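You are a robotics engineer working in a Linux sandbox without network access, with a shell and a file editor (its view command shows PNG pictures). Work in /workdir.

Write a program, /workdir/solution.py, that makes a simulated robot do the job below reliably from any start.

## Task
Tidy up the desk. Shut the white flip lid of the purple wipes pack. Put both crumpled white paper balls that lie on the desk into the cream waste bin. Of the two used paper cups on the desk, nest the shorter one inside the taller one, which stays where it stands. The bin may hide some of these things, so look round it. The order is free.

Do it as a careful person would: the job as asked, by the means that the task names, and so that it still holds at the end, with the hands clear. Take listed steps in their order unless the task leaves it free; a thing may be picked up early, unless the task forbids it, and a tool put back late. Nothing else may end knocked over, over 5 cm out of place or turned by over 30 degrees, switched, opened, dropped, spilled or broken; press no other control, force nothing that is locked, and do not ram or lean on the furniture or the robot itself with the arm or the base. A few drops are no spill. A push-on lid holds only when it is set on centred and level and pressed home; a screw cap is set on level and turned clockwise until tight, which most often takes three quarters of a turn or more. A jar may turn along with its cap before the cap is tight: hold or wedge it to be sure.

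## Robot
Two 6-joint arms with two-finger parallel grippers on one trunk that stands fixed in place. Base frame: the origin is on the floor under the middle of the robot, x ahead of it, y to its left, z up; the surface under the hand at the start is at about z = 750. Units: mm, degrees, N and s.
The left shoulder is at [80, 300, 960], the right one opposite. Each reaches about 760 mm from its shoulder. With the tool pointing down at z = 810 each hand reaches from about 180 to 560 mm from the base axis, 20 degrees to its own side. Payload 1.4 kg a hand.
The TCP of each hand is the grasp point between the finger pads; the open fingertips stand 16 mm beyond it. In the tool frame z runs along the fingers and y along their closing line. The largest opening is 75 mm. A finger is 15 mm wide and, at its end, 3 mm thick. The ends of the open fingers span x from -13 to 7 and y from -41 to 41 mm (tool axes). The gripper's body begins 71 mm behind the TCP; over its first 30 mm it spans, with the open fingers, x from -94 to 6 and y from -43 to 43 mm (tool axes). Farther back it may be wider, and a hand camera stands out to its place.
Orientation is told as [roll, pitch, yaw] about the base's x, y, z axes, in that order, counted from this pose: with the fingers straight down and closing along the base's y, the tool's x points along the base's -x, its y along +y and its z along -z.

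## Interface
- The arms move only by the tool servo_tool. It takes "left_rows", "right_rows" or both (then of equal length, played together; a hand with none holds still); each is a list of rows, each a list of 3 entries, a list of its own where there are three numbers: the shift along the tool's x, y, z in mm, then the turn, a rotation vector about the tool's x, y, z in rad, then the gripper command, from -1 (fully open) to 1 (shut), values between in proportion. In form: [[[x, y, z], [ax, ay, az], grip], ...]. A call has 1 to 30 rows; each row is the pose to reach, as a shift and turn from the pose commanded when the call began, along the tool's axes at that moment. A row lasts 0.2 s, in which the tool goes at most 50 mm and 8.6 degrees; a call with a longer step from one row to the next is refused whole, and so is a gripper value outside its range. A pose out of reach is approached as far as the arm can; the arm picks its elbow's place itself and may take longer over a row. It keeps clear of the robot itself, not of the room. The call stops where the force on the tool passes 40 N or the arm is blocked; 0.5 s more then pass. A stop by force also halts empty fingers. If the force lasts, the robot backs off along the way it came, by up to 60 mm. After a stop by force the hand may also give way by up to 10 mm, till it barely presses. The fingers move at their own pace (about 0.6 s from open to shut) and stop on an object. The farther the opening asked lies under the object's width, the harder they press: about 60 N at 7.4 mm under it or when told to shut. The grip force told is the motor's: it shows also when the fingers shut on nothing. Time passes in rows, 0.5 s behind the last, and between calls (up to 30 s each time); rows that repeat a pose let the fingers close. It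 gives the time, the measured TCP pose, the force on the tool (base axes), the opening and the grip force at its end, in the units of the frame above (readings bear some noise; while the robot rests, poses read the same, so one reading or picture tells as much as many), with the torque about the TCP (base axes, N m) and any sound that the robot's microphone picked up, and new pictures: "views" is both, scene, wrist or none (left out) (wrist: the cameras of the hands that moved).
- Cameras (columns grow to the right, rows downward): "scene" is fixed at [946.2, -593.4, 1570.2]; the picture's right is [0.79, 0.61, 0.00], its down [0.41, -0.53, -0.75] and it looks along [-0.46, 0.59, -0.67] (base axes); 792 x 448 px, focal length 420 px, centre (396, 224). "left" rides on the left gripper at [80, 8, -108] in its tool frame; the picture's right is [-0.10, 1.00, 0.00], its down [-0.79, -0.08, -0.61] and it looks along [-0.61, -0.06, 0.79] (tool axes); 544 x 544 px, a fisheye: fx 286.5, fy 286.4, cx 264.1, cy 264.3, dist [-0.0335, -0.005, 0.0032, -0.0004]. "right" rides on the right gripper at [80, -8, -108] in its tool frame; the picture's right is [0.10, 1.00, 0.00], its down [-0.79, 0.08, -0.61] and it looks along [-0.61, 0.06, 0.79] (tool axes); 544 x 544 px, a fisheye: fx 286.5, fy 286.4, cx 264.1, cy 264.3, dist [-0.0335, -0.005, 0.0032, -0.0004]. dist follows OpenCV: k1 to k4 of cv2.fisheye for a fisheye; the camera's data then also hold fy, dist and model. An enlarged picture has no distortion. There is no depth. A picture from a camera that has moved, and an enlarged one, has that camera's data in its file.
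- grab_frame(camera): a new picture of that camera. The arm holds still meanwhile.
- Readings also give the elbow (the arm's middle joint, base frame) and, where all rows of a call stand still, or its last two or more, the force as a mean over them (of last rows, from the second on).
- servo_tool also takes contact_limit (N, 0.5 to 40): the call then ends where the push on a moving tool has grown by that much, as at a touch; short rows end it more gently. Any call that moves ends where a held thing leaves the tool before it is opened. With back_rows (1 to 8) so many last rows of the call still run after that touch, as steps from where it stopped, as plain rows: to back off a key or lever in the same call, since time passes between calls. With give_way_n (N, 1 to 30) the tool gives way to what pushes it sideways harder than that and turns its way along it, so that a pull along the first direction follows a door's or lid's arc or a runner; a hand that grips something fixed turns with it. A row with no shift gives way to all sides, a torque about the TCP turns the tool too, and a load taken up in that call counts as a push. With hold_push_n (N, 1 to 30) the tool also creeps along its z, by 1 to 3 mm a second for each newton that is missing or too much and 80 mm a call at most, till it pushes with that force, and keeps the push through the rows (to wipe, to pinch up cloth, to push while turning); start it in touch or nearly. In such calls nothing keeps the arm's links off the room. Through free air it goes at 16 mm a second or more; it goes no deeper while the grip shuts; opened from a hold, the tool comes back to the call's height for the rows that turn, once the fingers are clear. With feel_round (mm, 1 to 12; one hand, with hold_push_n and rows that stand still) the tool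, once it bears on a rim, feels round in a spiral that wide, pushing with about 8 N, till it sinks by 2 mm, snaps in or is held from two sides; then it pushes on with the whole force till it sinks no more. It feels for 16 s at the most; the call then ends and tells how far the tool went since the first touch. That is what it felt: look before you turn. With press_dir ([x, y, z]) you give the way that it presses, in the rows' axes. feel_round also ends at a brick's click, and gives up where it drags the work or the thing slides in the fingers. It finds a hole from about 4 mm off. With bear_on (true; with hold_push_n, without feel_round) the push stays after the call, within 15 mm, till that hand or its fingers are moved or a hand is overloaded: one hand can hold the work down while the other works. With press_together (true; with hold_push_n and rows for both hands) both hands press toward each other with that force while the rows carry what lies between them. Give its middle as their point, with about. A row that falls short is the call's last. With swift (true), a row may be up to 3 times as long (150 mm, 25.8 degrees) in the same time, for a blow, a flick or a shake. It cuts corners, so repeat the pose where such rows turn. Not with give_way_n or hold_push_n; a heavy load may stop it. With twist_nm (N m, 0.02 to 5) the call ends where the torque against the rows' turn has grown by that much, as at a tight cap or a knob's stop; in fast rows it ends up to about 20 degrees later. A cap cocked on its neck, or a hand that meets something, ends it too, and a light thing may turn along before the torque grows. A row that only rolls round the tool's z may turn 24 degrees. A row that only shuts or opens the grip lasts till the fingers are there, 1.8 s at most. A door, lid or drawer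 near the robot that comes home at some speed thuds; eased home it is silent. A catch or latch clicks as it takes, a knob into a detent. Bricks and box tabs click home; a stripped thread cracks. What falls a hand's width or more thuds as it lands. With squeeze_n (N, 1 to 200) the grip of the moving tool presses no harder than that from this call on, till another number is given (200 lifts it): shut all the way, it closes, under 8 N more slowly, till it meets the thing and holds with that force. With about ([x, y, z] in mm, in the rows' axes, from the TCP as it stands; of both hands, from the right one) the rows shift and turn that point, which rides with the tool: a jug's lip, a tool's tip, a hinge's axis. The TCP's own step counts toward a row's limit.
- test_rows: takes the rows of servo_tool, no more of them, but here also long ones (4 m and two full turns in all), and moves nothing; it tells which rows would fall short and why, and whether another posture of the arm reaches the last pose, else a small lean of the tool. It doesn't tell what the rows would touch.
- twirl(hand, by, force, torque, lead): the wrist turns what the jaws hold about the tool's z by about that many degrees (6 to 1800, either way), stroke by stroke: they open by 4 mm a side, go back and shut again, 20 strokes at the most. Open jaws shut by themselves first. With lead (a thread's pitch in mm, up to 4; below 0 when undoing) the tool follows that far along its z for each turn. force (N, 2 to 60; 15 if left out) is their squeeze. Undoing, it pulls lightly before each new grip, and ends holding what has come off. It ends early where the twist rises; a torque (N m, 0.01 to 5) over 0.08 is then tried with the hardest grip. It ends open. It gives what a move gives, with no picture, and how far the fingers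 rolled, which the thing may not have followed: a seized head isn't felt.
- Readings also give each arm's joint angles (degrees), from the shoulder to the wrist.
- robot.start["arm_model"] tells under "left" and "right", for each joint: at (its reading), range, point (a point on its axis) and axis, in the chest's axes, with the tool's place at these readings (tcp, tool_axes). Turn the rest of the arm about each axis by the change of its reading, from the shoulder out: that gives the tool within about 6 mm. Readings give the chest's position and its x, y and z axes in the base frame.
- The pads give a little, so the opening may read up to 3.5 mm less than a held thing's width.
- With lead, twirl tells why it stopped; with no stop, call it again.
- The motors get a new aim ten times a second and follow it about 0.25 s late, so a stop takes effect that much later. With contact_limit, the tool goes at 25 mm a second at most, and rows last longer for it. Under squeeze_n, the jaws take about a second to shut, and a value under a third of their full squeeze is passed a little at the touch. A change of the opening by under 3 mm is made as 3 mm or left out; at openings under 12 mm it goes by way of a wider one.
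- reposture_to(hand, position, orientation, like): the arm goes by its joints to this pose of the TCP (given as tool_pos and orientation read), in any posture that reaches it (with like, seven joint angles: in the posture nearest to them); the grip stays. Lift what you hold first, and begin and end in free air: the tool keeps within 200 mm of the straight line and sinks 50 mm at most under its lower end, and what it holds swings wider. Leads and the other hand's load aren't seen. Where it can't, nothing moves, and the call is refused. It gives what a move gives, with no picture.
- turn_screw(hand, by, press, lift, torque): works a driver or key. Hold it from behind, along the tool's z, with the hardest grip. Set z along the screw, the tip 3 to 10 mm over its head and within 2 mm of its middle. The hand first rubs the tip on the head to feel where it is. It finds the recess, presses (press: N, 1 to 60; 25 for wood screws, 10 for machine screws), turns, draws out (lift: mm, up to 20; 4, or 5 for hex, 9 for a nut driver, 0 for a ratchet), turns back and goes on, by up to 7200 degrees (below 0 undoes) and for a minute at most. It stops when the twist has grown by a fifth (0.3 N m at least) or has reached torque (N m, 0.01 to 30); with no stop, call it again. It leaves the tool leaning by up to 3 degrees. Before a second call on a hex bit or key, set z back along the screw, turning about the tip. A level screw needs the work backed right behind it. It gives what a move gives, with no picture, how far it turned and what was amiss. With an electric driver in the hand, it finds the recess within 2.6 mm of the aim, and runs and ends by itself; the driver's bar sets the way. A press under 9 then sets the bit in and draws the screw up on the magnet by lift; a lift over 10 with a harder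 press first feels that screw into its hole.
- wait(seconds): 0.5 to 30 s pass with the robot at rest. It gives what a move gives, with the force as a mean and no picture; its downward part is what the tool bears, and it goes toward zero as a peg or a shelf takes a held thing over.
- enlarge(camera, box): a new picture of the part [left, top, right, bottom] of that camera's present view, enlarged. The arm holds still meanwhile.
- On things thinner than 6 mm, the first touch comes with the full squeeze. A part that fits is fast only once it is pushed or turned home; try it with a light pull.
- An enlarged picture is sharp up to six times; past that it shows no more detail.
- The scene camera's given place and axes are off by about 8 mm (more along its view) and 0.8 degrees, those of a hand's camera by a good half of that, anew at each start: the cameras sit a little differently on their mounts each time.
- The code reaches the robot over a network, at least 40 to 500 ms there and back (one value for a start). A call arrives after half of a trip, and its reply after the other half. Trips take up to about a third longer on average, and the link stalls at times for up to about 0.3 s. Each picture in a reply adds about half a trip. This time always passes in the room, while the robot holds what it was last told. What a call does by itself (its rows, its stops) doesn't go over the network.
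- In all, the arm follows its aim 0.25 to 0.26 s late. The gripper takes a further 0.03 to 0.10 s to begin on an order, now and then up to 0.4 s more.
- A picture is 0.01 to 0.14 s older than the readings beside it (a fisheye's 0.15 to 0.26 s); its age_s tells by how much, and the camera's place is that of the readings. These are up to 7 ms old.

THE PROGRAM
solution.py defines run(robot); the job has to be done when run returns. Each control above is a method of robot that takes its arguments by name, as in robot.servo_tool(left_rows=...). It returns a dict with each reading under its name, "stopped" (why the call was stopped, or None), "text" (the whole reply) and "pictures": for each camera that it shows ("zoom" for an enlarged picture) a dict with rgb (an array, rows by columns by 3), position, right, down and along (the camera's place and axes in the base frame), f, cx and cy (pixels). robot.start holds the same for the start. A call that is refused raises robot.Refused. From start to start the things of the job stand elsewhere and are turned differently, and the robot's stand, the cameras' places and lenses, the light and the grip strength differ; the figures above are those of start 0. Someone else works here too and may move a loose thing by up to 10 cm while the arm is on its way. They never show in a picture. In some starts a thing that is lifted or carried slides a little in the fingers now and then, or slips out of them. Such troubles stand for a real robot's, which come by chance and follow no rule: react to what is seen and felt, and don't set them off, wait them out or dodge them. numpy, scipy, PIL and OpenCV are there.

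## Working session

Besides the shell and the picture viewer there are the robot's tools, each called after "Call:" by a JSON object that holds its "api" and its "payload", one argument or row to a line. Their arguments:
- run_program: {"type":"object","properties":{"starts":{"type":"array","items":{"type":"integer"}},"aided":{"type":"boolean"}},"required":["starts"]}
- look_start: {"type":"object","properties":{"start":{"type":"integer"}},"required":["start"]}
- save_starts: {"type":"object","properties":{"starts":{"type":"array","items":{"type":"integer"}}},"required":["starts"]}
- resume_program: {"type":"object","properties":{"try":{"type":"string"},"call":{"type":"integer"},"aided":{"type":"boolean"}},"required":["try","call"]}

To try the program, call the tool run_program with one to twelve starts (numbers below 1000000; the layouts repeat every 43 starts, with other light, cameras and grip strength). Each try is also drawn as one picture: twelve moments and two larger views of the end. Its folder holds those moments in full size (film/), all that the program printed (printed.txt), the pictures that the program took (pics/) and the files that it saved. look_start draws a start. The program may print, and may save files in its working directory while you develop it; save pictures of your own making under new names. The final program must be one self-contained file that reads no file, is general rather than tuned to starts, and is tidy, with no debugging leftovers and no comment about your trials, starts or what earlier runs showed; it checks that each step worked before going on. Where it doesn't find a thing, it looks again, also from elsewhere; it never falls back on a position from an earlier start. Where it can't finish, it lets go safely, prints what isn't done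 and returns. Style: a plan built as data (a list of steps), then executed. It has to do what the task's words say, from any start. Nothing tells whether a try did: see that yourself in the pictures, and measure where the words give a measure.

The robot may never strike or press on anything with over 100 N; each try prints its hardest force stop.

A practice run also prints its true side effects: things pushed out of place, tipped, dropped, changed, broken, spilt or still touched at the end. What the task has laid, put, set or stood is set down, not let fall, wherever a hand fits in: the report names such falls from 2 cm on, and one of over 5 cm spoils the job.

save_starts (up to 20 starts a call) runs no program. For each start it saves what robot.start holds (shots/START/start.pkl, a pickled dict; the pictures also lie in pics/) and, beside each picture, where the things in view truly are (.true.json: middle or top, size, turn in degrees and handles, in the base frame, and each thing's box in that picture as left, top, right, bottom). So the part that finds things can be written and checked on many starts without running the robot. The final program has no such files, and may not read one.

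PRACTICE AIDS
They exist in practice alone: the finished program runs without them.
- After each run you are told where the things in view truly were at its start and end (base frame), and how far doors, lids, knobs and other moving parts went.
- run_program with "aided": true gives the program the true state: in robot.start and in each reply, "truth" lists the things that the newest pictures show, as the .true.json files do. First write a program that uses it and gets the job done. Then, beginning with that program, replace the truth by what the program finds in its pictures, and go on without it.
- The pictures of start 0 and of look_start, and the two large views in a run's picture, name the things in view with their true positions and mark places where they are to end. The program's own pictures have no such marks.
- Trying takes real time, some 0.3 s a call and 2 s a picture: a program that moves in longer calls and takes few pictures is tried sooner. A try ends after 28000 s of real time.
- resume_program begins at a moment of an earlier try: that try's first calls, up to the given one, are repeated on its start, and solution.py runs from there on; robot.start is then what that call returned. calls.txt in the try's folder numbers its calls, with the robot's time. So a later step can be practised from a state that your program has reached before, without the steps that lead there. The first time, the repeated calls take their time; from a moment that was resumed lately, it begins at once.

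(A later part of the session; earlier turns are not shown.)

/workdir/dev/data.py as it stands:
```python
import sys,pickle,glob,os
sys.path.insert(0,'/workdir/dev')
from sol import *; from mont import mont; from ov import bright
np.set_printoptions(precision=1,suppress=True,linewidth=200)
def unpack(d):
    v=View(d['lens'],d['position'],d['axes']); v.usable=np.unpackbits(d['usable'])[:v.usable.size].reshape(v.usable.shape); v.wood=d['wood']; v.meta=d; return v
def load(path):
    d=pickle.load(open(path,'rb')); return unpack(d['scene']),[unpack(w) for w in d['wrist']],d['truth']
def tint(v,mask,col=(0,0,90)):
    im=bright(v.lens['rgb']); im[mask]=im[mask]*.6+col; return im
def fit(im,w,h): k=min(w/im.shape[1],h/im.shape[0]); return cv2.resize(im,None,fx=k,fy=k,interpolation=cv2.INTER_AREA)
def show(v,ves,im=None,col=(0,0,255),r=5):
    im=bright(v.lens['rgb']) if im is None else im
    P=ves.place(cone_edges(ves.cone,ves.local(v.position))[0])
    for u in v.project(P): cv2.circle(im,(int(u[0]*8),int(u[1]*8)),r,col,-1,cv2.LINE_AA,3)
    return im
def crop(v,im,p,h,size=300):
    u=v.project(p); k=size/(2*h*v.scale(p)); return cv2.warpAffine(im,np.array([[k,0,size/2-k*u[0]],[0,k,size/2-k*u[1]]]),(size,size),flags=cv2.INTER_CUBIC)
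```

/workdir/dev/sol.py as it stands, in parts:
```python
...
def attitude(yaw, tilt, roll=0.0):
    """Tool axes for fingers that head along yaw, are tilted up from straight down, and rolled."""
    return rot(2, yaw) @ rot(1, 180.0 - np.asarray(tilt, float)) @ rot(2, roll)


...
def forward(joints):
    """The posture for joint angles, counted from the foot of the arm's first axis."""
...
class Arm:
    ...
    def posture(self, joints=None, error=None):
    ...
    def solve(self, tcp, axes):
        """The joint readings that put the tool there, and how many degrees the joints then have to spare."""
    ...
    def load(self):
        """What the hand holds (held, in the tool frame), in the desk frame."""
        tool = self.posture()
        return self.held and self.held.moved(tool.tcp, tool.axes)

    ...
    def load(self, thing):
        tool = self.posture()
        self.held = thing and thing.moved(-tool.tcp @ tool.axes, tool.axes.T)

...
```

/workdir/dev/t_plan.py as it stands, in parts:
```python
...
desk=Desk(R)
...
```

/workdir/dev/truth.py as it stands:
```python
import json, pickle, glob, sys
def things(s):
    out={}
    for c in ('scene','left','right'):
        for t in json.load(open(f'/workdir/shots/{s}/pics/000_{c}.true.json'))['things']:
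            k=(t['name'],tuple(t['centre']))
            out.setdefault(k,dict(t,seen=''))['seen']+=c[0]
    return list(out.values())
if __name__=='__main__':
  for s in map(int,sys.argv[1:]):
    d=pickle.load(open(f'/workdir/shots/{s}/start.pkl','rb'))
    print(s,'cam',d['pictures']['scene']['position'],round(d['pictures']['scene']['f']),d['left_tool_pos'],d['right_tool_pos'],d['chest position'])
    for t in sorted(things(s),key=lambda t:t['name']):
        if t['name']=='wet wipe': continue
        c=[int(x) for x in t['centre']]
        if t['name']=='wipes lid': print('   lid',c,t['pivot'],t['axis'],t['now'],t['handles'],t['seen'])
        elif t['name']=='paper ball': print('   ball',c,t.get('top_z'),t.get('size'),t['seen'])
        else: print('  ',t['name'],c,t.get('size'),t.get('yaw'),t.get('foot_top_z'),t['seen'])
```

View /workdir/dev/a.png

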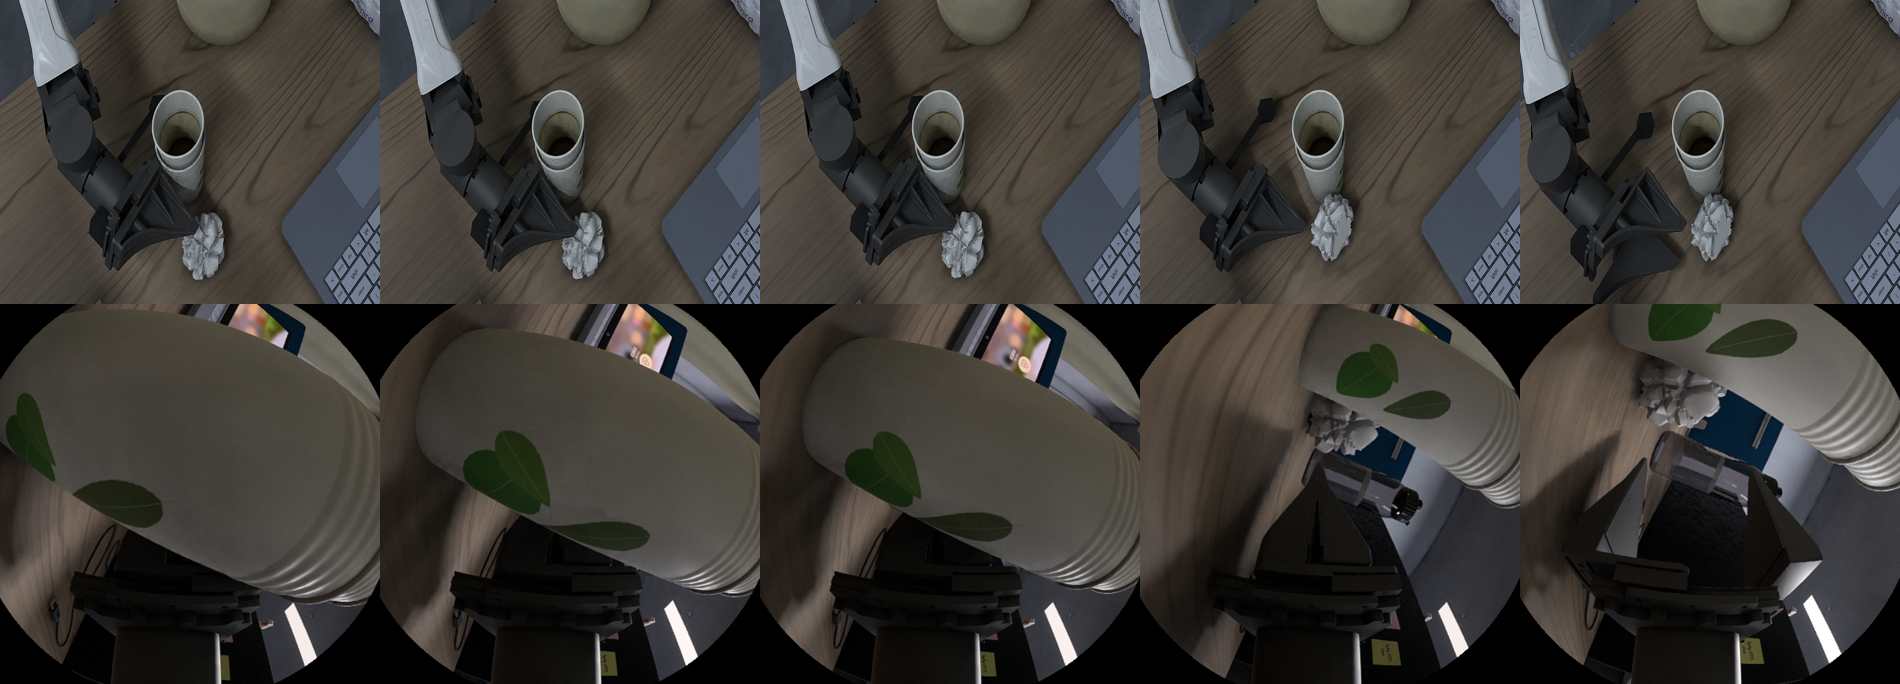

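```bash
cd /workdir/dev; sed -n 1,60p t_plan.py; python3 - <<'EOF'
import pickle
s=pickle.load(open('../shots/9/start.pkl','rb'))
m=s['arm_model']['right']
print(m if not isinstance(m,dict) else {k:v for k,v in m.items()})
EOF
```

```text
from data import *
from truth import things
import sol,time
sol.DEBUG["out"]=None
class R: start=pickle.load(open('/workdir/shots/0/start.pkl','rb'))
desk=Desk(R)
def setup(s):
    T=things(s); g=lambda n:[np.array(t['centre']) for t in T if t['name']==n]
    desk.bin=Vessel(BIN,at_height(g('waste bin')[0],0)); desk.short=Vessel(SHORT_CUP,at_height(g('used paper cup')[0],0)); desk.tall=Vessel(TALL_CUP,at_height(g('tall used paper cup')[0],0))
    desk.pack=Pack(at_height(g('wet wipes pack')[0],0),0.); desk.balls=sorted([Ball(b,33. if b[1]<0 else 29.) for b in g('paper ball')],key=lambda b:b.middle[1])
    for a in desk.arms: a.error[:]=0; a.held=None; a.joints=a.solve(np.array([235.0, 375 * a.outward, DESK + 200]), attitude(20 * a.outward, 5))[0]
def desc(gs):
    g=max(gs,key=lambda g:g.score); z=g.axes[:,2]
    return '%3d(d%d y%d t%d r%d)'%(max(g.room,-99),g.depth,round(bearing(z)),round(np.degrees(np.arccos(-z[2]))),np.degrees(np.arcsin(g.axes[2,1])))
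if __name__=='__main__':
  sol.note=lambda *w:None; L,Rr=desk.arms
  for s in (map(int,sys.argv[1:]) if sys.argv[1:] else range(31)):
    setup(s); t=time.time(); out=['near',desc(ball_grips(desk,L,desk.balls[-1])),'lid',desc(lid_grips(desk,L)),'far',desc(ball_grips(desk,Rr,desk.balls[0]))]
    sh=desk.short; desk.short=None; out+=[desc(ball_grips(desk,Rr,desk.balls[0]))]; desk.short=sh
    out+=['cup',desc(cup_grips(desk,Rr))]; desk.balls=[]; out+=[desc(cup_grips(desk,Rr))]
    print(s,*out)
  print(time.time()-t)
{'at': [-0.19, 26.84, 0.0, 92.84, 60.61, 90.41, -0.29], 'range': [[-148.0, 173.0], [-88.0, 118.0], [0.0, 0.0], [2.0, 175.0], [-88.0, 88.0], [2.0, 178.0], [-118.0, 118.0]], 'point': [[60.0, -300.0, -40.9], [80.0, -300.0, 0.0], [80.0, -300.0, 0.0], [199.2, -300.4, 235.6], [441.8, -301.2, 166.4], [480.9, -301.4, 92.2], [441.2, -301.5, 57.1]], 'axis': [[0.0, 0.0, 1.0], [0.0033, 1.0, 0.0], [0.0, 0.0, 0.0], [0.0033, 1.0, 0.0], [0.0033, 1.0, 0.0], [-1.0, 0.0033, 0.005], [-0.005, -0.0071, -1.0]], 'slides': [False, False, False, False, False, False, False], 'tcp': [396.5, -302.5, -73.7], 'tool_axes': [[-1.0, -0.0018, 0.0051], [-0.0018, 1.0, -0.0071], [-0.005, -0.0071, -1.0]]}
```

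```bash
cd /workdir/dev; cat > t70.py <<'EOF'
from t_plan import *
np.set_printoptions(precision=1,suppress=True,linewidth=160)
L,Rr=desk.arms
a=Rr; a.error=np.array([-0.1,0.6,-1.2,-4.9,-1.8,2.5,0.1,0.2,0.3,4.2,-0.6,1.1,0.1,-0.2])
axes=attitude(18,81,75)
P=[np.array(p) for p in ([761.4,-314.4,820],[761.4,-314.4,788],[730.9,-367.2,788],[730.9,-367.2,833])]
for p in P:
    j,sp=a.solve(p,axes); print(p,j,sp,forward(j).tcp+a.base)
def J(r): return (np.delete(r,2)-[0,0,0,0,90,0])*[1,1,1,1,-1,1]
for n,r in ((123,[-10.4,90.1,0,34.9,-19.8,60.1,67.6]),(124,[-10.7,97.7,0,26.1,-18.6,60.3,67.8]),(126,[-10.5,98.4,0,24.2,-17.8,59.8,67.5]),(127,[-15.6,85.5,0,46.9,-31.7,53.2,67.2]),(128,[-16.3,86.3,0,46.8,-29.9,53.7,66.9])):
    j=J(r); print(n,j,a.posture(j).tcp,forward(j).tcp+a.base)
EOF
python3 t70.py
```

```text
[ 761.4 -314.4  820. ] [-10.6  89.6  35.7 -20.2  30.   67.6] 9.718376133776687 [ 774.6 -312.7  801.3]
[ 761.4 -314.4  788. ] [-10.6  98.2  25.3 -18.4  30.   67.6] -0.6701559038774931 [ 774.7 -312.7  769.3]
[ 730.9 -367.2  788. ] [-16.3  88.6  45.7 -28.6  35.6  66.4] 19.726309236682766 [ 743.9 -364.9  770.4]
[ 730.9 -367.2  833. ] [-16.3  80.1  52.7 -27.   35.6  66.4] 26.713384764211668 [ 743.4 -364.8  815.4]
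123 [-10.4  90.1  34.9 -19.8  29.9  67.6] [ 762.  -312.7  818.8] [ 775.1 -311.   800.1]
124 [-10.7  97.7  26.1 -18.6  29.7  67.8] [ 761.2 -316.8  789. ] [ 774.9 -315.1  770.1]
126 [-10.5  98.4  24.2 -17.8  30.2  67.5] [ 762.1 -313.4  792.1] [ 775.9 -311.8  773.3]
127 [-15.6  85.5  46.9 -31.7  36.8  67.2] [ 737.  -357.5  827.2] [ 751.2 -355.8  809.1]
128 [-16.3  86.3  46.8 -29.9  36.3  66.9] [ 734.2 -366.5  812.5] [ 747.8 -364.5  794.6]
```

```bash
cd /workdir/runs; for d in */; do d=${d%/}; n=${d##*start}; r=${d%%_*}; if [ -f $d/out.txt ] && grep -q '^stroke \[' $d/out.txt; then echo "$d layout $((n%43))"; grep -E '^stroke \[|^survey|FAILED|END' $d/out.txt | sed -e 's/array//g' -e "s/('Vessel', ([^)]*))//g" -e "s/('Pack', ([^)]*))//g" | awk '/^stroke/{p=1} p' | cut -c1-170 | head -14; fi; done | tail -150
```

```text
036_start8 layout 8
stroke [[ 537.4 -300.9  814.2]
survey []    
survey []   
END [] 27.09
040_start6010 layout 33
stroke [([ 701.1, -306.3,  826.8]), ([ 701.1, -306.3,  794.8]), ([ 688.8, -375.2,  794.8]), ([ 688.8, -375.2,  839.8])] 19.26
survey []     ('Ball', ([ 709.6, -301.4,  771.8]))
stroke [([ 701.2, -307.6,  826.2]), ([ 701.2, -307.6,  794.2]), ([ 688.9, -376.5,  794.2]), ([ 688.9, -376.5,  839.2])] 16.34
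survey []     ('Ball', ([ 706.7, -301.5,  771.8]))
stroke [([ 698.4, -306.9,  826.8]), ([ 698.4, -306.9,  794.8]), ([ 686.1, -375.8,  794.8]), ([ 686.1, -375.8,  839.8])] 17.06
survey []     ('Ball', ([ 702.4, -350.5,  770.5]))
stroke [([ 693.6, -356.9,  824.3]), ([ 693.6, -356.9,  792.3]), ([ 653.9, -414.6,  792.3]), ([ 653.9, -414.6,  837.3])] 24.95
survey []     ('Ball', ([ 700.2, -359.5,  772.4]))
FAILED put the other paper ball into the bin a paper ball has moved
survey []     ('Ball', ([ 700. , -361. ,  772.4]))
survey []    ('Ball', ([ 699.3, -360.3,  772.4]))
FAILED put the other paper ball into the bin a paper ball has moved
survey []    ('Ball', ([ 699.3, -360.3,  772.4]))
FAILED put the other paper ball into the bin a paper ball has moved
041_start38 layout 38
stroke [([ 764. , -248.9,  824.3]), ([ 764. , -248.9,  792.3]), ([ 694.2, -253.8,  792.3]), ([ 694.2, -253.8,  837.3])] 25.74
survey []    ('Ball', ([ 738.2, -250.3,  771.1]))
survey []   
END [] 27.69
043_start23 layout 23
stroke [([ 719.8, -262.2,  824.1]), ([ 719.8, -262.2,  792.1]), ([ 689. , -325. ,  792.1]), ([ 689. , -325. ,  837.1])] 24.6
survey []    ('Ball', ([ 718.1, -283.8,  771.8]))
survey []   
END [] 29.76
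044_start100844 layout 9
stroke [([ 745.4, -309. ,  820.4]), ([ 745.4, -309. ,  788.4]), ([ 715.2, -362. ,  788.4]), ([ 715.2, -362. ,  833.4])] 11.64
survey []    ('Ball', ([ 712.9, -322.2,  771.8]))
stroke [([ 701.8, -330.3,  820.1]), ([ 701.8, -330.3,  788.1]), ([ 646.7, -373.4,  788.1]), ([ 646.7, -373.4,  833.1])] 22.0
survey []    ('Ball', ([ 694.2, -332.1,  770.5]))
survey []   
END [] 46.93
044_start14359 layout 40
stroke [[ 526.1 -245.2  811.8]
survey []    
survey []   
END [] 49.23
044_start33412 layout 1
stroke [([ 701.9, -353.5,  823.8]), ([ 701.9, -353.5,  791.8]), ([ 684.9, -421.4,  791.8]), ([ 684.9, -421.4,  836.8])] 23.19
survey []    ('Ball', ([ 725.3, -349.2,  772.4]))
stroke [([ 715.5, -356.1,  824.7]), ([ 715.5, -356.1,  792.7]), ([ 676.1, -413.9,  792.7]), ([ 676.1, -413.9,  837.7])] 22.78
survey []    ('Ball', ([ 726.7, -350.4,  772.4]))
stroke [([ 716.3, -357.9,  823.2]), ([ 716.3, -357.9,  791.2]), ([ 676.8, -415.7,  791.2]), ([ 676.8, -415.7,  836.2])] 22.56
survey []    ('Ball', ([ 719.8, -390.7,  769.8]))
survey []   
END [] 50.45
044_start39117 layout 30
stroke [([ 764.7, -295.3,  824.1]), ([ 764.7, -295.3,  792.1]), ([ 699.2, -320. ,  792.1]), ([ 699.2, -320. ,  837.1])] 28.71
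survey []    ('Ball', ([ 739.6, -297. ,  771.1]))
survey []   
END [] 36.4
044_start4351 layout 8
stroke [[ 432.1 -281.6  811.8]
survey []    
survey ['the short cup']   
FAILED nest the short cup in the tall one the short cup does not sit in the tall one
FAILED nest the short cup in the tall one a cup is not to be found
FAILED nest the short cup in the tall one a cup is not to be found
FAILED nest the short cup in the tall one a cup is not to be found
FAILED nest the short cup in the tall one a cup is not to be found
FAILED nest the short cup in the tall one a cup is not to be found
FAILED nest the short cup in the tall one a cup is not to be found
END ['nest the short cup in the tall one'] 70.23
044_start645060 layout 17
stroke [([ 763.3, -308.7,  824.7]), ([ 763.3, -308.7,  792.7]), ([ 697.3, -332.1,  792.7]), ([ 697.3, -332.1,  837.7])] 27.57
survey []    ('Ball', ([ 736.7, -310.7,  771.8]))
survey []   
END [] 42.62
045_start185822 layout 19
stroke [([ 744.5, -252.9,  826.7]), ([ 744.5, -252.9,  794.7]), ([ 705.4, -194.8,  794.7]), ([ 705.4, -194.8,  839.7])] 21.11
survey []     ('Ball', ([ 730.9, -228.9,  771.8]))
stroke [([ 720. , -229.8,  825.6]), ([ 720. , -229.8,  793.6]), ([ 678.8, -173.2,  793.6]), ([ 678.8, -173.2,  838.6])] 13.09
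survey []     ('Ball', ([ 729.7, -230.1,  771.8]))
FAILED put the other paper ball into the bin a paper ball is not where it was
survey []     ('Ball', ([ 729.7, -230.1,  771.8]))
survey []    ('Ball', ([ 729.7, -230.1,  771.8]))
FAILED put the other paper ball into the bin a paper ball is not where it was
survey []    ('Ball', ([ 729.7, -230.1,  771.8]))
FAILED put the other paper ball into the bin a paper ball is not where it was
survey []    ('Ball', ([ 730.7, -230.4,  771.8]))
FAILED put the other paper ball into the bin a paper ball is not where it was
survey []    ('Ball', ([ 730.7, -230.4,  771.8]))
FAILED put the other paper ball into the bin a paper ball is not where it was
046_start185822 layout 19
stroke [([ 744.5, -252.9,  826.7]), ([ 744.5, -252.9,  794.7]), ([ 705.4, -194.8,  794.7]), ([ 705.4, -194.8,  839.7])] 21.15
survey []     ('Ball', ([ 731.5, -229.4,  771.8]))
stroke [([ 723.2, -233.9,  827.2]), ([ 723.2, -233.9,  795.2]), ([ 703.9, -166.6,  795.2]), ([ 703.9, -166.6,  840.2])] 16.24
survey []     ('Ball', ([ 721. , -181.3,  771.8]))
survey []    
survey []   
END [] 35.92 422
052_start538490 layout 1
stroke [([ 711.7, -355.8,  823.8]), ([ 711.7, -355.8,  791.8]), ([ 694.5, -423.7,  791.8]), ([ 694.5, -423.7,  836.8])] 20.24
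survey []    ('Ball', ([ 774.1, -395.2,  772.4]))
stroke [([ 762.7, -398.8,  825. ]), ([ 762.7, -398.8,  793. ]), ([ 720. , -454.3,  793. ]), ([ 720. , -454.3,  838. ])] 21.64
survey []    ('Ball', ([ 753.2, -442.8,  771.8]))
survey []   
END [] 28.75 231
052_start58187 layout 8
stroke [[ 425.1 -285.8  811.8]
survey []    
survey []   
END [] 43.58 217
052_start761926 layout 9
stroke [([ 761.4, -314.4,  820. ]), ([ 761.4, -314.4,  788. ]), ([ 730.9, -367.2,  788. ]), ([ 730.9, -367.2,  833. ])] 8.17
FAILED put the other paper ball into the bin the right arm was held up: it lags behind 
survey []    ('Ball', ([ 751.6, -302.8,  771.8]))
FAILED put the other paper ball into the bin there is too little room at a paper ball 
FAILED put the other paper ball into the bin there is too little room at a paper ball 
FAILED put the other paper ball into the bin there is too little room at a paper ball 
FAILED put the other paper ball into the bin there is too little room at a paper ball 
FAILED put the other paper ball into the bin there is too little room at a paper ball 
FAILED put the other paper ball into the bin there is too little room at a paper ball 
END ['put the other paper ball into the bin'] 23.1 255
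052_start923809 layout 40
stroke [[ 516.3 -244.6  811.8]
survey []    
survey []   
END [] 53.72 242
```

```bash
cd /workdir; cat src/60_job.py src/90_main.py; grep -n "class Ball" -A22 src/15_things.py
```

```text
# ---------------------------------------------------------------- knowing the desk

# Where a hand goes to look round: x, y to its own side, height, yaw to its own side, tilt.
LOOKOUTS = [(450, 380, 190, -25, 25), (560, 360, 190, -35, 30), (330, 340, 180, -10, 10), (330, 240, 190, -30, 10),
            (560, 330, 180, 10, 45), (640, 250, 200, -40, 50), (270, 130, 200, -35, 10), (400, 400, 220, 10, 20)]


class Desk:
    """The robot, and what it knows of the things on the desk."""

    def __init__(self, robot):
        self.arms = [Arm(robot, side) for side in ("left", "right")]
        self.scene, self.map = SceneCamera(robot), DeskMap()
        self.unlearnt = [(arm, arm.view(robot.start["pictures"][arm.side]), arm.joints) for arm in self.arms]
        self.overview = self.bin = self.short = self.tall = self.pack = None
        self.balls, self.binned, self.tried = [], 0, []
        self.let_in = self.nested = self.clicked = self.shoved = self.surveyed = False
        self.searches_left = 4

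    def things(self, *but):
        return [thing for thing in (self.bin, self.short, self.tall, self.pack, *self.balls) if thing and thing not in but]

    def missing(self):
        found = {"the bin": self.bin, "the short cup": self.short or self.nested, "the tall cup": self.tall,
                 "the wipes pack": self.pack and self.pack.certain, "a paper ball": len(self.balls) + self.binned >= 2}
        return [name for name, thing in found.items() if not thing]

    def room(self, arm, *but, opening=None, unknown=False):
        """The room that an arm has among the things, but for those given and the one that it holds."""
        but += tuple(self.tried[-1:] if arm.held else [])
        other = next(one for one in self.arms if one is not arm).posture()
        extra = [Ball((other.tcp + other.wrist) / 2, 150.0)] + [Level(130.0)] * unknown
        return Room(arm, self.things(*but) + extra, opening)

    def look(self, arm):
        """A view of that hand's camera, by which the arm also learns where it is."""
        view = arm.view()
        before = view.position  #D
        learnt = arm.learn(view, self.map)
        note("look", arm.side, learnt, view.position - before, arm.error, arm.joints); keep("look", view)  #D
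        return view

    def park(self, arm):
        """Draw the arm back to its own side, out of the scene camera's way."""
        if arm.opening < OPEN and self.room(arm, opening=OPEN).clearance(arm.joints) > 5:
            arm.grip(OPEN)
        place, axes = np.array([235.0, 375 * arm.outward, DESK + 200]), attitude(20 * arm.outward, 5)
        if norm(arm.posture().tcp - place) < 40:
            return
        if not self.bin:
            arm.move(arm.line(place, axes), within=10)
        else:
            self.room(arm).go(place, axes, within=10)

    def take_in(self, view):
        """Add what the view shows of the things that are still missing."""
        self.bin = self.bin or find_bin(view)
        view = view.without([thing for thing in [self.bin] if thing and view.fisheye])
        if self.let_in and not self.nested:
            self.find_stack(view)
        if not (self.nested or self.tall and self.short):
            self.sort_cups(find_cups(view, [SHORT_CUP, TALL_CUP]))
        views = [self.overview, view] if view.fisheye else [view]
        if not (self.pack and self.pack.certain):
            self.pack = find_pack([one.without(self.things(self.pack)) for one in views]) or self.pack
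        for ball in find_balls(view.without(self.things())):
            if len(self.balls) + self.binned * view.fisheye < 2:
                self.balls.append(ball)
        self.binned = min(self.binned, 2 - len(self.balls))

    def find_stack(self, view):
        for fits in find_cups(view, [SHORT_CUP, TALL_CUP, *STACKS]):
            cup, merit = max(fits, key=lambda fit: fit[1])
            note("stack", cup.foot, [round(float(fit[1]), 2) for fit in fits])  #D
            if cup.cone in STACKS and merit > fits[1][1] + 0.1 and not self.nested:
                self.tall, self.short, self.nested = cup, None, True

    def sort_cups(self, cups):
        """Tell the short cup from the tall one among fits of both kinds."""
        known = [cup for cup in (self.short, self.tall) if cup]
        cups = [fits for fits in cups if all(norm(fits[0][0].foot - cup.foot) > 50 for cup in known)][:2 - len(known)]
        note("cups", *[(f[0][0].foot, round(float(f[0][1]), 2), round(float(f[1][1]), 2)) for f in cups])  #D
        for (short, as_short), (tall, as_tall) in sorted(cups, key=lambda fits: -abs(fits[0][1] - fits[1][1])):
            if not self.short and (self.tall or as_short > as_tall):
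                self.short = short
            elif not self.tall:
                self.tall = tall

    def survey(self):
        """Find the things anew with the scene camera, and look round with the hands for those that it does not show."""
        for arm in self.arms:
            self.park(arm)
        self.overview = None
        last = copy(self)
        self.overview = self.scene.view(grid(*WORK_AREA.T, [DESK, DESK + 120]), 1.4)
        self.bin, self.short, self.balls = None, None, []
        self.tall = self.tall if self.nested else None
        self.pack = self.pack if self.clicked else None
        self.take_in(self.overview)
        keep("survey", self.overview, *self.things())  #D
        self.recall(last)
        if self.unlearnt:
            self.map.add(self.overview)
        for arm, view, joints in self.unlearnt:
            if arm.learn(view, self.map, joints):
                self.take_in(view)
        least_looks, self.unlearnt = len(self.unlearnt), []
        if not self.bin:
            raise Failed("the bin is not to be seen")
        self.searches_left -= bool(self.missing())
        for arm in self.arms:
            self.look_round(arm, least_looks)
        self.surveyed = True
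        note("survey", self.missing(), *[(type(t).__name__, t.middle) for t in self.things()])  #D

    def recall(self, last):
        """Keep the things that the scene camera does not show where they were, unless a hand has gone for them."""
        untried = last.things(*self.tried)
        for name in ("bin", "short", "tall", "pack"):
            if not getattr(self, name) and getattr(last, name) in untried:
                setattr(self, name, getattr(last, name))
        if last.pack and not last.pack.lid_open and not self.pack.certain and norm(self.pack.foot - last.pack.foot) < 20:
            self.pack = last.pack
        hidden = [old for old in last.balls if old in untried and all(new.gap(old.middle) > 110 for new in self.balls)]
        self.balls += hidden[:2 - self.binned - len(self.balls)]

    def find_again(self, arm, vessel):
        """A standing vessel near its last place, as the scene camera or the hand's camera shows it."""
        around = np.concatenate([vessel.outline() + shift for shift in grid([-110, 110], [-110, 110], [0])])
        for view in filter(None, [self.scene.view(around, 1.4), arm.view()]):
            view = view.without([arm.load] if arm.load else [])
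            guesses = [vessel] + [guess for guess in rim_candidates(view, vessel.cone, 5) if norm(guess.foot - vessel.foot) < 140]
            found, share = max((fit_standing(view, guess, 16) for guess in guesses), key=lambda fit: fit[1])
            note("again", vessel.cone.height, found.foot, found.foot - vessel.foot, share); keep("again", view, found)  #D
            if share > (0.4 if vessel.cone is BIN else 0.65):
                return found
        raise Failed("the bin or the tall cup is no longer to be seen")

    def look_round(self, arm, least):
        for x, y, height, yaw, tilt in LOOKOUTS:
            if least <= 0 and (self.searches_left < 0 or not self.missing()):
                break
            room = self.room(arm, unknown=bool(self.missing()))
            place, axes = np.array([x, y * arm.outward, DESK + height]), attitude(yaw * arm.outward, tilt)
            if room.rate(axes[None], place)[0] > 25 and room.route(place, axes) is not None:
                room.go(place, axes, within=10)
                view = arm.view()
                if arm.learn(view, self.map):
                    least -= 1
                    if self.missing():
                        self.take_in(view)
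                keep("round", view, *self.things())  #D
        self.park(arm)


# ---------------------------------------------------------------- the job

Step = namedtuple("Step", "what act done")
PLAN = [
    Step("put a paper ball into the bin", bin_ball, lambda desk: desk.binned >= 1),
    Step("put the other paper ball into the bin", bin_ball, lambda desk: desk.binned >= 2),
    Step("shut the lid of the wipes pack", shut_lid, lambda desk: desk.clicked),
    Step("nest the short cup in the tall one", nest_cups, lambda desk: desk.nested),
]
# The plan is gone through once for each of these.  A step that has less room than this waits for a later round.
ROUNDS = (AMPLE_ROOM, AMPLE_ROOM, 8, 8, 4, 4, 1, 1, 1)


def attempt(what, action, *arguments):
    """Do one thing; tell whether it went well."""
    try:
        note("==", what, *arguments[1:])  #D
        action(*arguments)
    except Exception as trouble:
        print(f"Could not {what} this time: {trouble}.")
        note("FAILED", what, trouble, "" if isinstance(trouble, Failed) else __import__("traceback").format_exc())  #D
        return False
    return True


def take_stock(desk):
    """Unless nothing has been touched since the last time, draw the hands back and look over the desk."""
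    return desk.surveyed or attempt("look over the desk", desk.survey)


def run(robot):
    DEBUG["out"] = open("out.txt", "w")  #D
    desk = Desk(robot)
    for least_room in ROUNDS:
        for step in PLAN:
            if take_stock(desk) and not step.done(desk):
                attempt(step.what, step.act, desk, least_room)
    take_stock(desk)
    left = [step.what for step in PLAN if not step.done(desk)]
    print("Not done: " + "; ".join(left) + "." if left else "The desk is tidy.")
    import resource; note("END", left, time.process_time(), resource.getrusage(0).ru_maxrss >> 10)  #D
42:class Ball:
43-    middle: np.ndarray
44-    radius: float
45-
46-    def outline(self, grow=0.0):
47-        return self.middle + (self.radius + grow) * unit(grid(*[[-1, -0.4, 0.4, 1]] * 3))
48-
49-    def moved(self, shift, axes):
50-        return Ball(shift + axes @ self.middle, self.radius)
51-
52-    def spheres(self):
53-        return np.r_[self.middle, self.radius][None]
54-
55-    def gap(self, points):
56-        return norm(points - self.middle) - self.radius
57-
58-
59-@dataclass(eq=False)
60-class Pack:
61-    """The wipes pack.  Its own x runs along it and its y toward the side of the lid's hinge."""
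62-    foot: np.ndarray
63-    yaw: float
64-    lid_open: bool = True
```

```bash
cd /workdir/dev; cat t68.py; sed -n 1,30p t67.py; grep -n "def sight_ball" -B2 -A32 ../src/30_find.py; grep -n "def fit_paper" -A45 ../src/30_find.py
```

```text
from t67 import *
for k in range(int(sys.argv[1]),43,2):
    out=[]; lid=[]; near=[]
    try: setup(k)
    except IndexError: print(k,'hidden'); continue
    for i in (0,1,4,-1):
        setup(k); Rr.error=ER[i].copy(); L.error=EL[i].copy()
        lid.append(int(max(-99,max(g.room for a in desk.arms for g in lid_grips(desk,a)))))
        near.append(int(max(-99,max(g.room for a in desk.arms for g in ball_grips(desk,a,desk.balls[-1])))))
        desk.short=None; desk.tall=Vessel(STACKS[2],desk.tall.foot); b=desk.balls[0]
        r=max(-99,max(g.room for g in ball_grips(desk,Rr,b))); s='%d'%r
        if r<8: s+='/s%d'%max([-99]+[x.room for x in ball_strokes(desk,Rr,b)])
        try: plan_drop(desk,Rr); plan_drop(desk,L)
        except Failed: s+='NODROP'
        out.append(s)
    print('%2d'%k,'lid',lid,'near',near,'far',*out,flush=True)
from t_plan import *
import re
L,Rr=desk.arms; sol.note=lambda *w:None
def errors(side,arm):
    E={}
    for f in sorted(glob.glob('../runs/04*/out.txt')):
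        m=re.findall(r'^look %s True \[[^\]]*\] \[([^\]]*)\]'%side,open(f).read(),re.M)
        if m: E[re.search(r'start(\d+)',f)[1]]=np.array(m[-1].split(),float)
    E=np.array(list(E.values()))*np.r_[np.ones(9),np.zeros(5)]; return E[np.argsort([arm._calibration(e)[0] for e in E])]
ER,EL=errors('right',Rr),errors('left',L)
if __name__=='__main__':
  for k in (19,8,40):
    for i in (0,1,3,8,30):
        setup(k); desk.balls=[]; Rr.error=ER[i]; t=time.time(); S=list(bin_shoves(desk))
        print(k,i,'%d'%max(g.room for g in cup_grips(desk,Rr)),[(s.arm.side,int(bearing(s.places[2]-s.places[0])),int(max(-99,s.room))) for s in S],'%.0fs'%(time.time()-t),flush=True)
207-
208-
209:def sight_ball(view, ball):
210-    """A known ball as a hand's camera shows it from near by; None where it is no longer there."""
211-    reach, half, ray = 84, 50, unit(ball.middle - view.position)
212-    axes, (seen, white, creased) = facing(view, ball.middle, reach, (view.usable, view.white, view.creased))
213-    oval = 5 + ball.radius * np.array([1, np.hypot(ray[2], 0.75 * norm(ray[:2]))])
214-    radial = norm(grid(span(half, 1), span(half, 1)) / oval).reshape(2 * half + 1, -1)
215-    kernel = 1.0 * (radial < 1) - (radial >= 1) * (radial < 1.22)
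216-    score = cv2.matchTemplate(seen * (np.minimum(creased / 0.025, 1) - 0.55), kernel.astype(np.float32), cv2.TM_CCORR)
217-    i, j = np.unravel_index(blur(score, 3).argmax(), score.shape)
218-    inside = np.pad(radial < 0.8, [(i, len(score) - 1 - i), (j, len(score) - 1 - j)]) & (seen > 0.99)
219-    note("paper", np.array([i, j]) + half - reach, inside.sum(), white[inside].mean(), 100 * np.percentile(creased[inside], [25, 50]), ray[2])  #D
220-    if inside.sum() < 700 or white[inside].mean() < 0.2 or np.median(creased[inside]) < 0.02:
221-        return None
222-    aside, along = np.array([i, j]) + half - reach + [0, 3]  # its own shadow adds to the creases at its foot
223-    level = axes[1] * [1, 1, 0]
224-    return Ball(ball.middle + aside * axes[0] + 1.2 * along * level / (level @ level + 0.2), ball.radius)
225-
226-
227-def best_pack(pack, rate, *stages):
228-    """Shift and turn the pack to the place that rates best.  Each stage is a reach, a step and the turns to try."""
229-    for reach, step, turns in stages:
230-        shifts = grid(span(reach, step), span(reach, step), [0])
231-        scores = np.array([rate(Pack(pack.foot, pack.yaw + yaw), shifts) for yaw in turns])
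232-        i, j = np.unravel_index(scores.argmax(), scores.shape)
233-        pack = Pack(pack.foot + shifts[j], pack.yaw + turns[i])
234-    return pack, scores.max()
235-
236-
237-def find_pack(views):
238-    """The purple pack, or None.  The larger purple end hints at how it lies; the open lid makes that certain."""
239-    step = 4.0
240-    purple = sum(view.from_above(view.purple & view.usable, WORK_AREA[0], work_area_cells(step), 35, step) for view in views)
241-    found = peaks(blur(purple, 9), 25, 1, 0.04)
167:def fit_paper(view, near):
168-    """The round patch of crumpled paper with the desk round it by that place, as a ball at the same distance, or None."""
169-    reach, half = 72, 48
170-    axes, (seen, white, bare, creased) = facing(view, near, reach, (view.usable, view.white, view.bare, view.creased))
171-    creased *= min(view.scale(near), 1.6)
172-    paper = seen * (white * np.minimum(creased / 0.012 - 1, 1) - bare)
173-    desk = np.maximum(bare, white * (creased < 0.008))  # glare turns the desk white but leaves it smooth
174-    radial = norm(grid(span(half, 1), span(half, 1))).reshape(2 * half + 1, -1)
175-    fits = []
176-    for radius in range(20, 39):
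177-        kernel = 1.0 * (radial < radius) * (radial > radius - 12) - (radial >= radius) * (radial < radius + 7)
178-        score = cv2.matchTemplate(paper, kernel.astype(np.float32), cv2.TM_CCORR) / radius
179-        fits.append((score.max(), radius, np.unravel_index(score.argmax(), score.shape)))
180-    _, radius, (i, j) = max(fits)
181-    part = np.s_[i:i + len(radial), j:j + len(radial)]
182-    inside = (radial < radius - 3) & (seen[part] > 0.99)
183-    around = (radial > radius + 3) & (radial < radius + 10) & (seen[part] > 0.99)
184-    if inside.sum() < 0.4 * (radial < radius - 3).sum() or around.sum() < 400:
185-        return None
186-    smooth_share = 50 if bare[part][around].mean() > 0.8 else 25  # a ball has a flat side, but so have the things next to it
187-    crumpled = np.percentile(creased[part][inside], smooth_share) > 0.022
188-    pale = white[part][inside].mean() > (0.7 if view.fisheye else 0.85)  # a hand's camera looks at the shaded side
189-    if not (crumpled and pale and desk[part][around].mean() > 0.55):
190-        return None
191-    return Ball(near + (np.array([i, j]) + half - reach) @ axes, radius)
192-
193-
194-def find_balls(view):
195-    """Crumpled white balls: round patches of paper colour, full of creases that run every way."""
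196-    step, height = 2.0, 20.0
197-    creases = np.minimum(view.creased, 0.03) * view.white * view.usable
198-    score = blur(view.from_above(creases, WORK_AREA[0], work_area_cells(step), height, step), 6)
199-    fits = [fit_paper(view, at_height(WORK_AREA[0] + step * cell, height)) for cell in peaks(score, 20, 14, 0.005)]
200-    balls = []
201-    for patch in filter(None, fits):
202-        middle = view.on_plane(view.project(patch.middle), BALL_HEIGHT * max(patch.radius, BALL_RADIUS))
203-        radius = patch.radius * norm(middle - view.position) / norm(patch.middle - view.position)
204-        if radius > 23 and view.scale(middle) > 0.65 and all(other.gap(middle) > 0 for other in balls):
205-            balls.append(Ball(middle, max(radius, BALL_RADIUS)))
206-    return balls
207-
208-
209-def sight_ball(view, ball):
210-    """A known ball as a hand's camera shows it from near by; None where it is no longer there."""
211-    reach, half, ray = 84, 50, unit(ball.middle - view.position)
212-    axes, (seen, white, creased) = facing(view, ball.middle, reach, (view.usable, view.white, view.creased))
```

```bash
cd /workdir/dev; (python3 t68.py 0 > o0.txt 2>&1 &) ; python3 t68.py 1 > o1.txt 2>&1; sleep 20; cat o0.txt o1.txt | sort -n
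```

```text
 0 lid [23, 23, 23, 23] near [34, 33, 27, 30] far 29 42 42 42
 1 lid [24, 24, 23, 23] near [33, 33, 33, 29] far -3/s25 0/s28 0/s26 0/s26
 2 lid [23, 23, 23, 23] near [27, 27, 27, 27] far 17 17 17 15
 3 lid [23, 23, 23, 23] near [27, 27, 32, 30] far 37 40 40 25
 4 lid [24, 24, 23, 23] near [27, 33, 33, 27] far 37 40 40 33
 5 lid [20, 20, 23, 25] near [32, 32, 32, 27] far -1/s27 12 12 15
 6 lid [23, 23, 23, 23] near [27, 27, 33, 36] far 29 44 46 46
 7 lid [23, 23, 23, 23] near [27, 27, 27, 27] far 29 44 46 46
 8 lid [24, 24, 23, 23] near [33, 33, 33, 29] far 26 26 26 27
 9 lid [26, 26, 26, 25] near [27, 27, 32, 27] far -13/s9 -9/s13 -9/s13 -9/s19
10 lid [20, 20, 23, 25] near [32, 32, 32, 27] far -1/s26 12 12 15
11 lid [23, 23, 23, 23] near [27, 27, 28, 27] far 29 35 36 36
12 lid [23, 23, 23, 23] near [27, 27, 27, 27] far 29 44 46 46
13 lid [23, 23, 23, 22] near [27, 27, 27, 28] far 27 27 27 27
14 lid [23, 23, 23, 23] near [27, 27, 27, 27] far 29 44 46 46
15 lid [22, 22, 22, 22] near [27, 27, 27, 27] far 37 45 48 39
16 lid [23, 23, 23, 23] near [29, 28, 28, 27] far 29 41 41 41
17 lid [26, 26, 26, 25] near [27, 27, 32, 27] far 0/s28 0/s28 0/s27 10
18 lid [26, 26, 26, 25] near [27, 27, 32, 27] far -1/s27 12 12 15
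19 lid [20, 20, 23, 25] near [32, 32, 32, 27] far -1/s26 12 12 15
20 lid [20, 20, 23, 25] near [32, 32, 32, 27] far -1/s27 12 12 15
21 lid [24, 24, 23, 23] near [30, 30, 30, 28] far 11 12 12 16
22 lid [24, 24, 23, 23] near [33, 33, 33, 29] far 18 21 22 19
23 lid [23, 23, 23, 23] near [27, 27, 27, 27] far 19 24 26 24
24 lid [22, 22, 22, 22] near [32, 32, 31, 27] far 29 29 29 28
25 lid [23, 23, 23, 23] near [27, 27, 27, 27] far 37 40 45 44
26 lid [23, 23, 23, 23] near [27, 27, 27, 27] far 27 27 26 26
27 lid [22, 22, 22, 22] near [27, 27, 27, 27] far 33 48 48 48
28 lid [23, 23, 23, 23] near [32, 32, 32, 29] far 29 44 46 46
29 lid [23, 23, 23, 23] near [27, 27, 27, 36] far 29 44 46 46
30 lid [26, 26, 26, 25] near [27, 27, 32, 27] far 0/s28 2/s28 2/s27 11
31 lid [23, 23, 23, 23] near [27, 27, 27, 27] far 37 40 45 44
32 lid [22, 22, 22, 22] near [27, 27, 27, 27] far 33 48 48 48
33 lid [23, 23, 23, 23] near [27, 27, 32, 33] far 29 44 46 46
34 lid [23, 23, 23, 23] near [27, 36, 27, 33] far 29 43 43 35
35 lid [23, 23, 23, 23] near [27, 36, 27, 33] far 23 23 28 21
36 lid [23, 23, 23, 23] near [27, 27, 27, 27] far 37 40 45 44
37 lid [19, 22, 25, 25] near [30, 30, 27, 27] far -1/s26 12 12 15
38 lid [20, 20, 23, 25] near [32, 32, 32, 27] far -1/s26 12 12 15
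39 lid [23, 23, 23, 23] near [27, 27, 27, 27] far 37 40 45 44
40 lid [23, 23, 23, 22] near [27, 27, 27, 27] far 37 46 47 45
41 lid [19, 22, 25, 25] near [30, 30, 27, 27] far -1/s26 12 12 15
42 lid [23, 23, 23, 22] near [27, 27, 27, 27] far 37 46 48 45
```

```bash
cd /workdir/dev; cp ../src/65_balls.py old65.py; python3 - <<'EOF'
from ed import *
f='../src/65_balls.py'
import os
print(open('ed.py').read())
EOF
grep -n "Stroke(" -B22 -A3 ../src/70_cups.py | head -70
```

```text
def sub(p,a,b):
    p='/workdir/src/'+p; s=open(p).read(); assert s.count(a)==1,(p,a,s.count(a)); open(p,'w').write(s.replace(a,b))
def cut(p,a,b,new):
    p='/workdir/src/'+p; s=open(p).read(); i=s.index(a); j=s.index(b,i) if b else len(s); open(p,'w').write(s[:i]+new+s[j:])

57-        raise Failed("a cup is not to be found")
58-    return [grip for arm in desk.arms for grip in cup_grips(desk, arm)]
59-
60-
61-def bin_shoves(desk):
62-    """Strokes low on the bin's wall that slide it a little out of the way to the cups."""
63-    axes = attitude(*grid(span(85, 5), np.arange(35, 85, 5)).T)
64-    for way in heading(np.arange(0, 360, 22.5)):
65-        after = copy(desk)
66-        after.bin = Vessel(BIN, desk.bin.foot + SHOVE * way)
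67-        if min(after.bin.gap(thing.outline()).min() for thing in desk.things(desk.bin)) < 10:
68-            continue
69-        wall = desk.bin.foot + SHOVE_HEIGHT * UP - way * np.interp(SHOVE_HEIGHT, [0, BIN.height], [BIN.foot, BIN.wall])
70-        touch = wall - axes @ [0, 0, 16]
71-        places = np.array([touch + length * way for length in (-SHOVE_GAP, 0, SHOVE, SHOVE - SHOVE_GAP)])
72-        for arm in desk.arms:
73-            rating = np.min([desk.room(arm, opening=0).rate(axes, places[0]), after.room(arm, opening=0).rate(axes, places[3]),
74-                             desk.room(arm, desk.bin, opening=0).rate(axes, places[2])], 0)
75-            best = np.argmax(rating + 3 * axes[..., 2] @ way)
76-            if rating[best] >= SHOVE_GAP - 9:  # the fingertips meet the bin before any other part does
77-                then = max(grip.room for grip in all_cup_grips(after))
78-                note("shove", arm.side, bearing(way), rating[best], then, bearing(axes[best, :, 2]), axes[best, 2, 2])  #D
79:                yield Stroke(then, then, arm, desk.bin, axes[best], places[:, best])
80-
81-
82-def sight_cup(view, cup, doubt):
```

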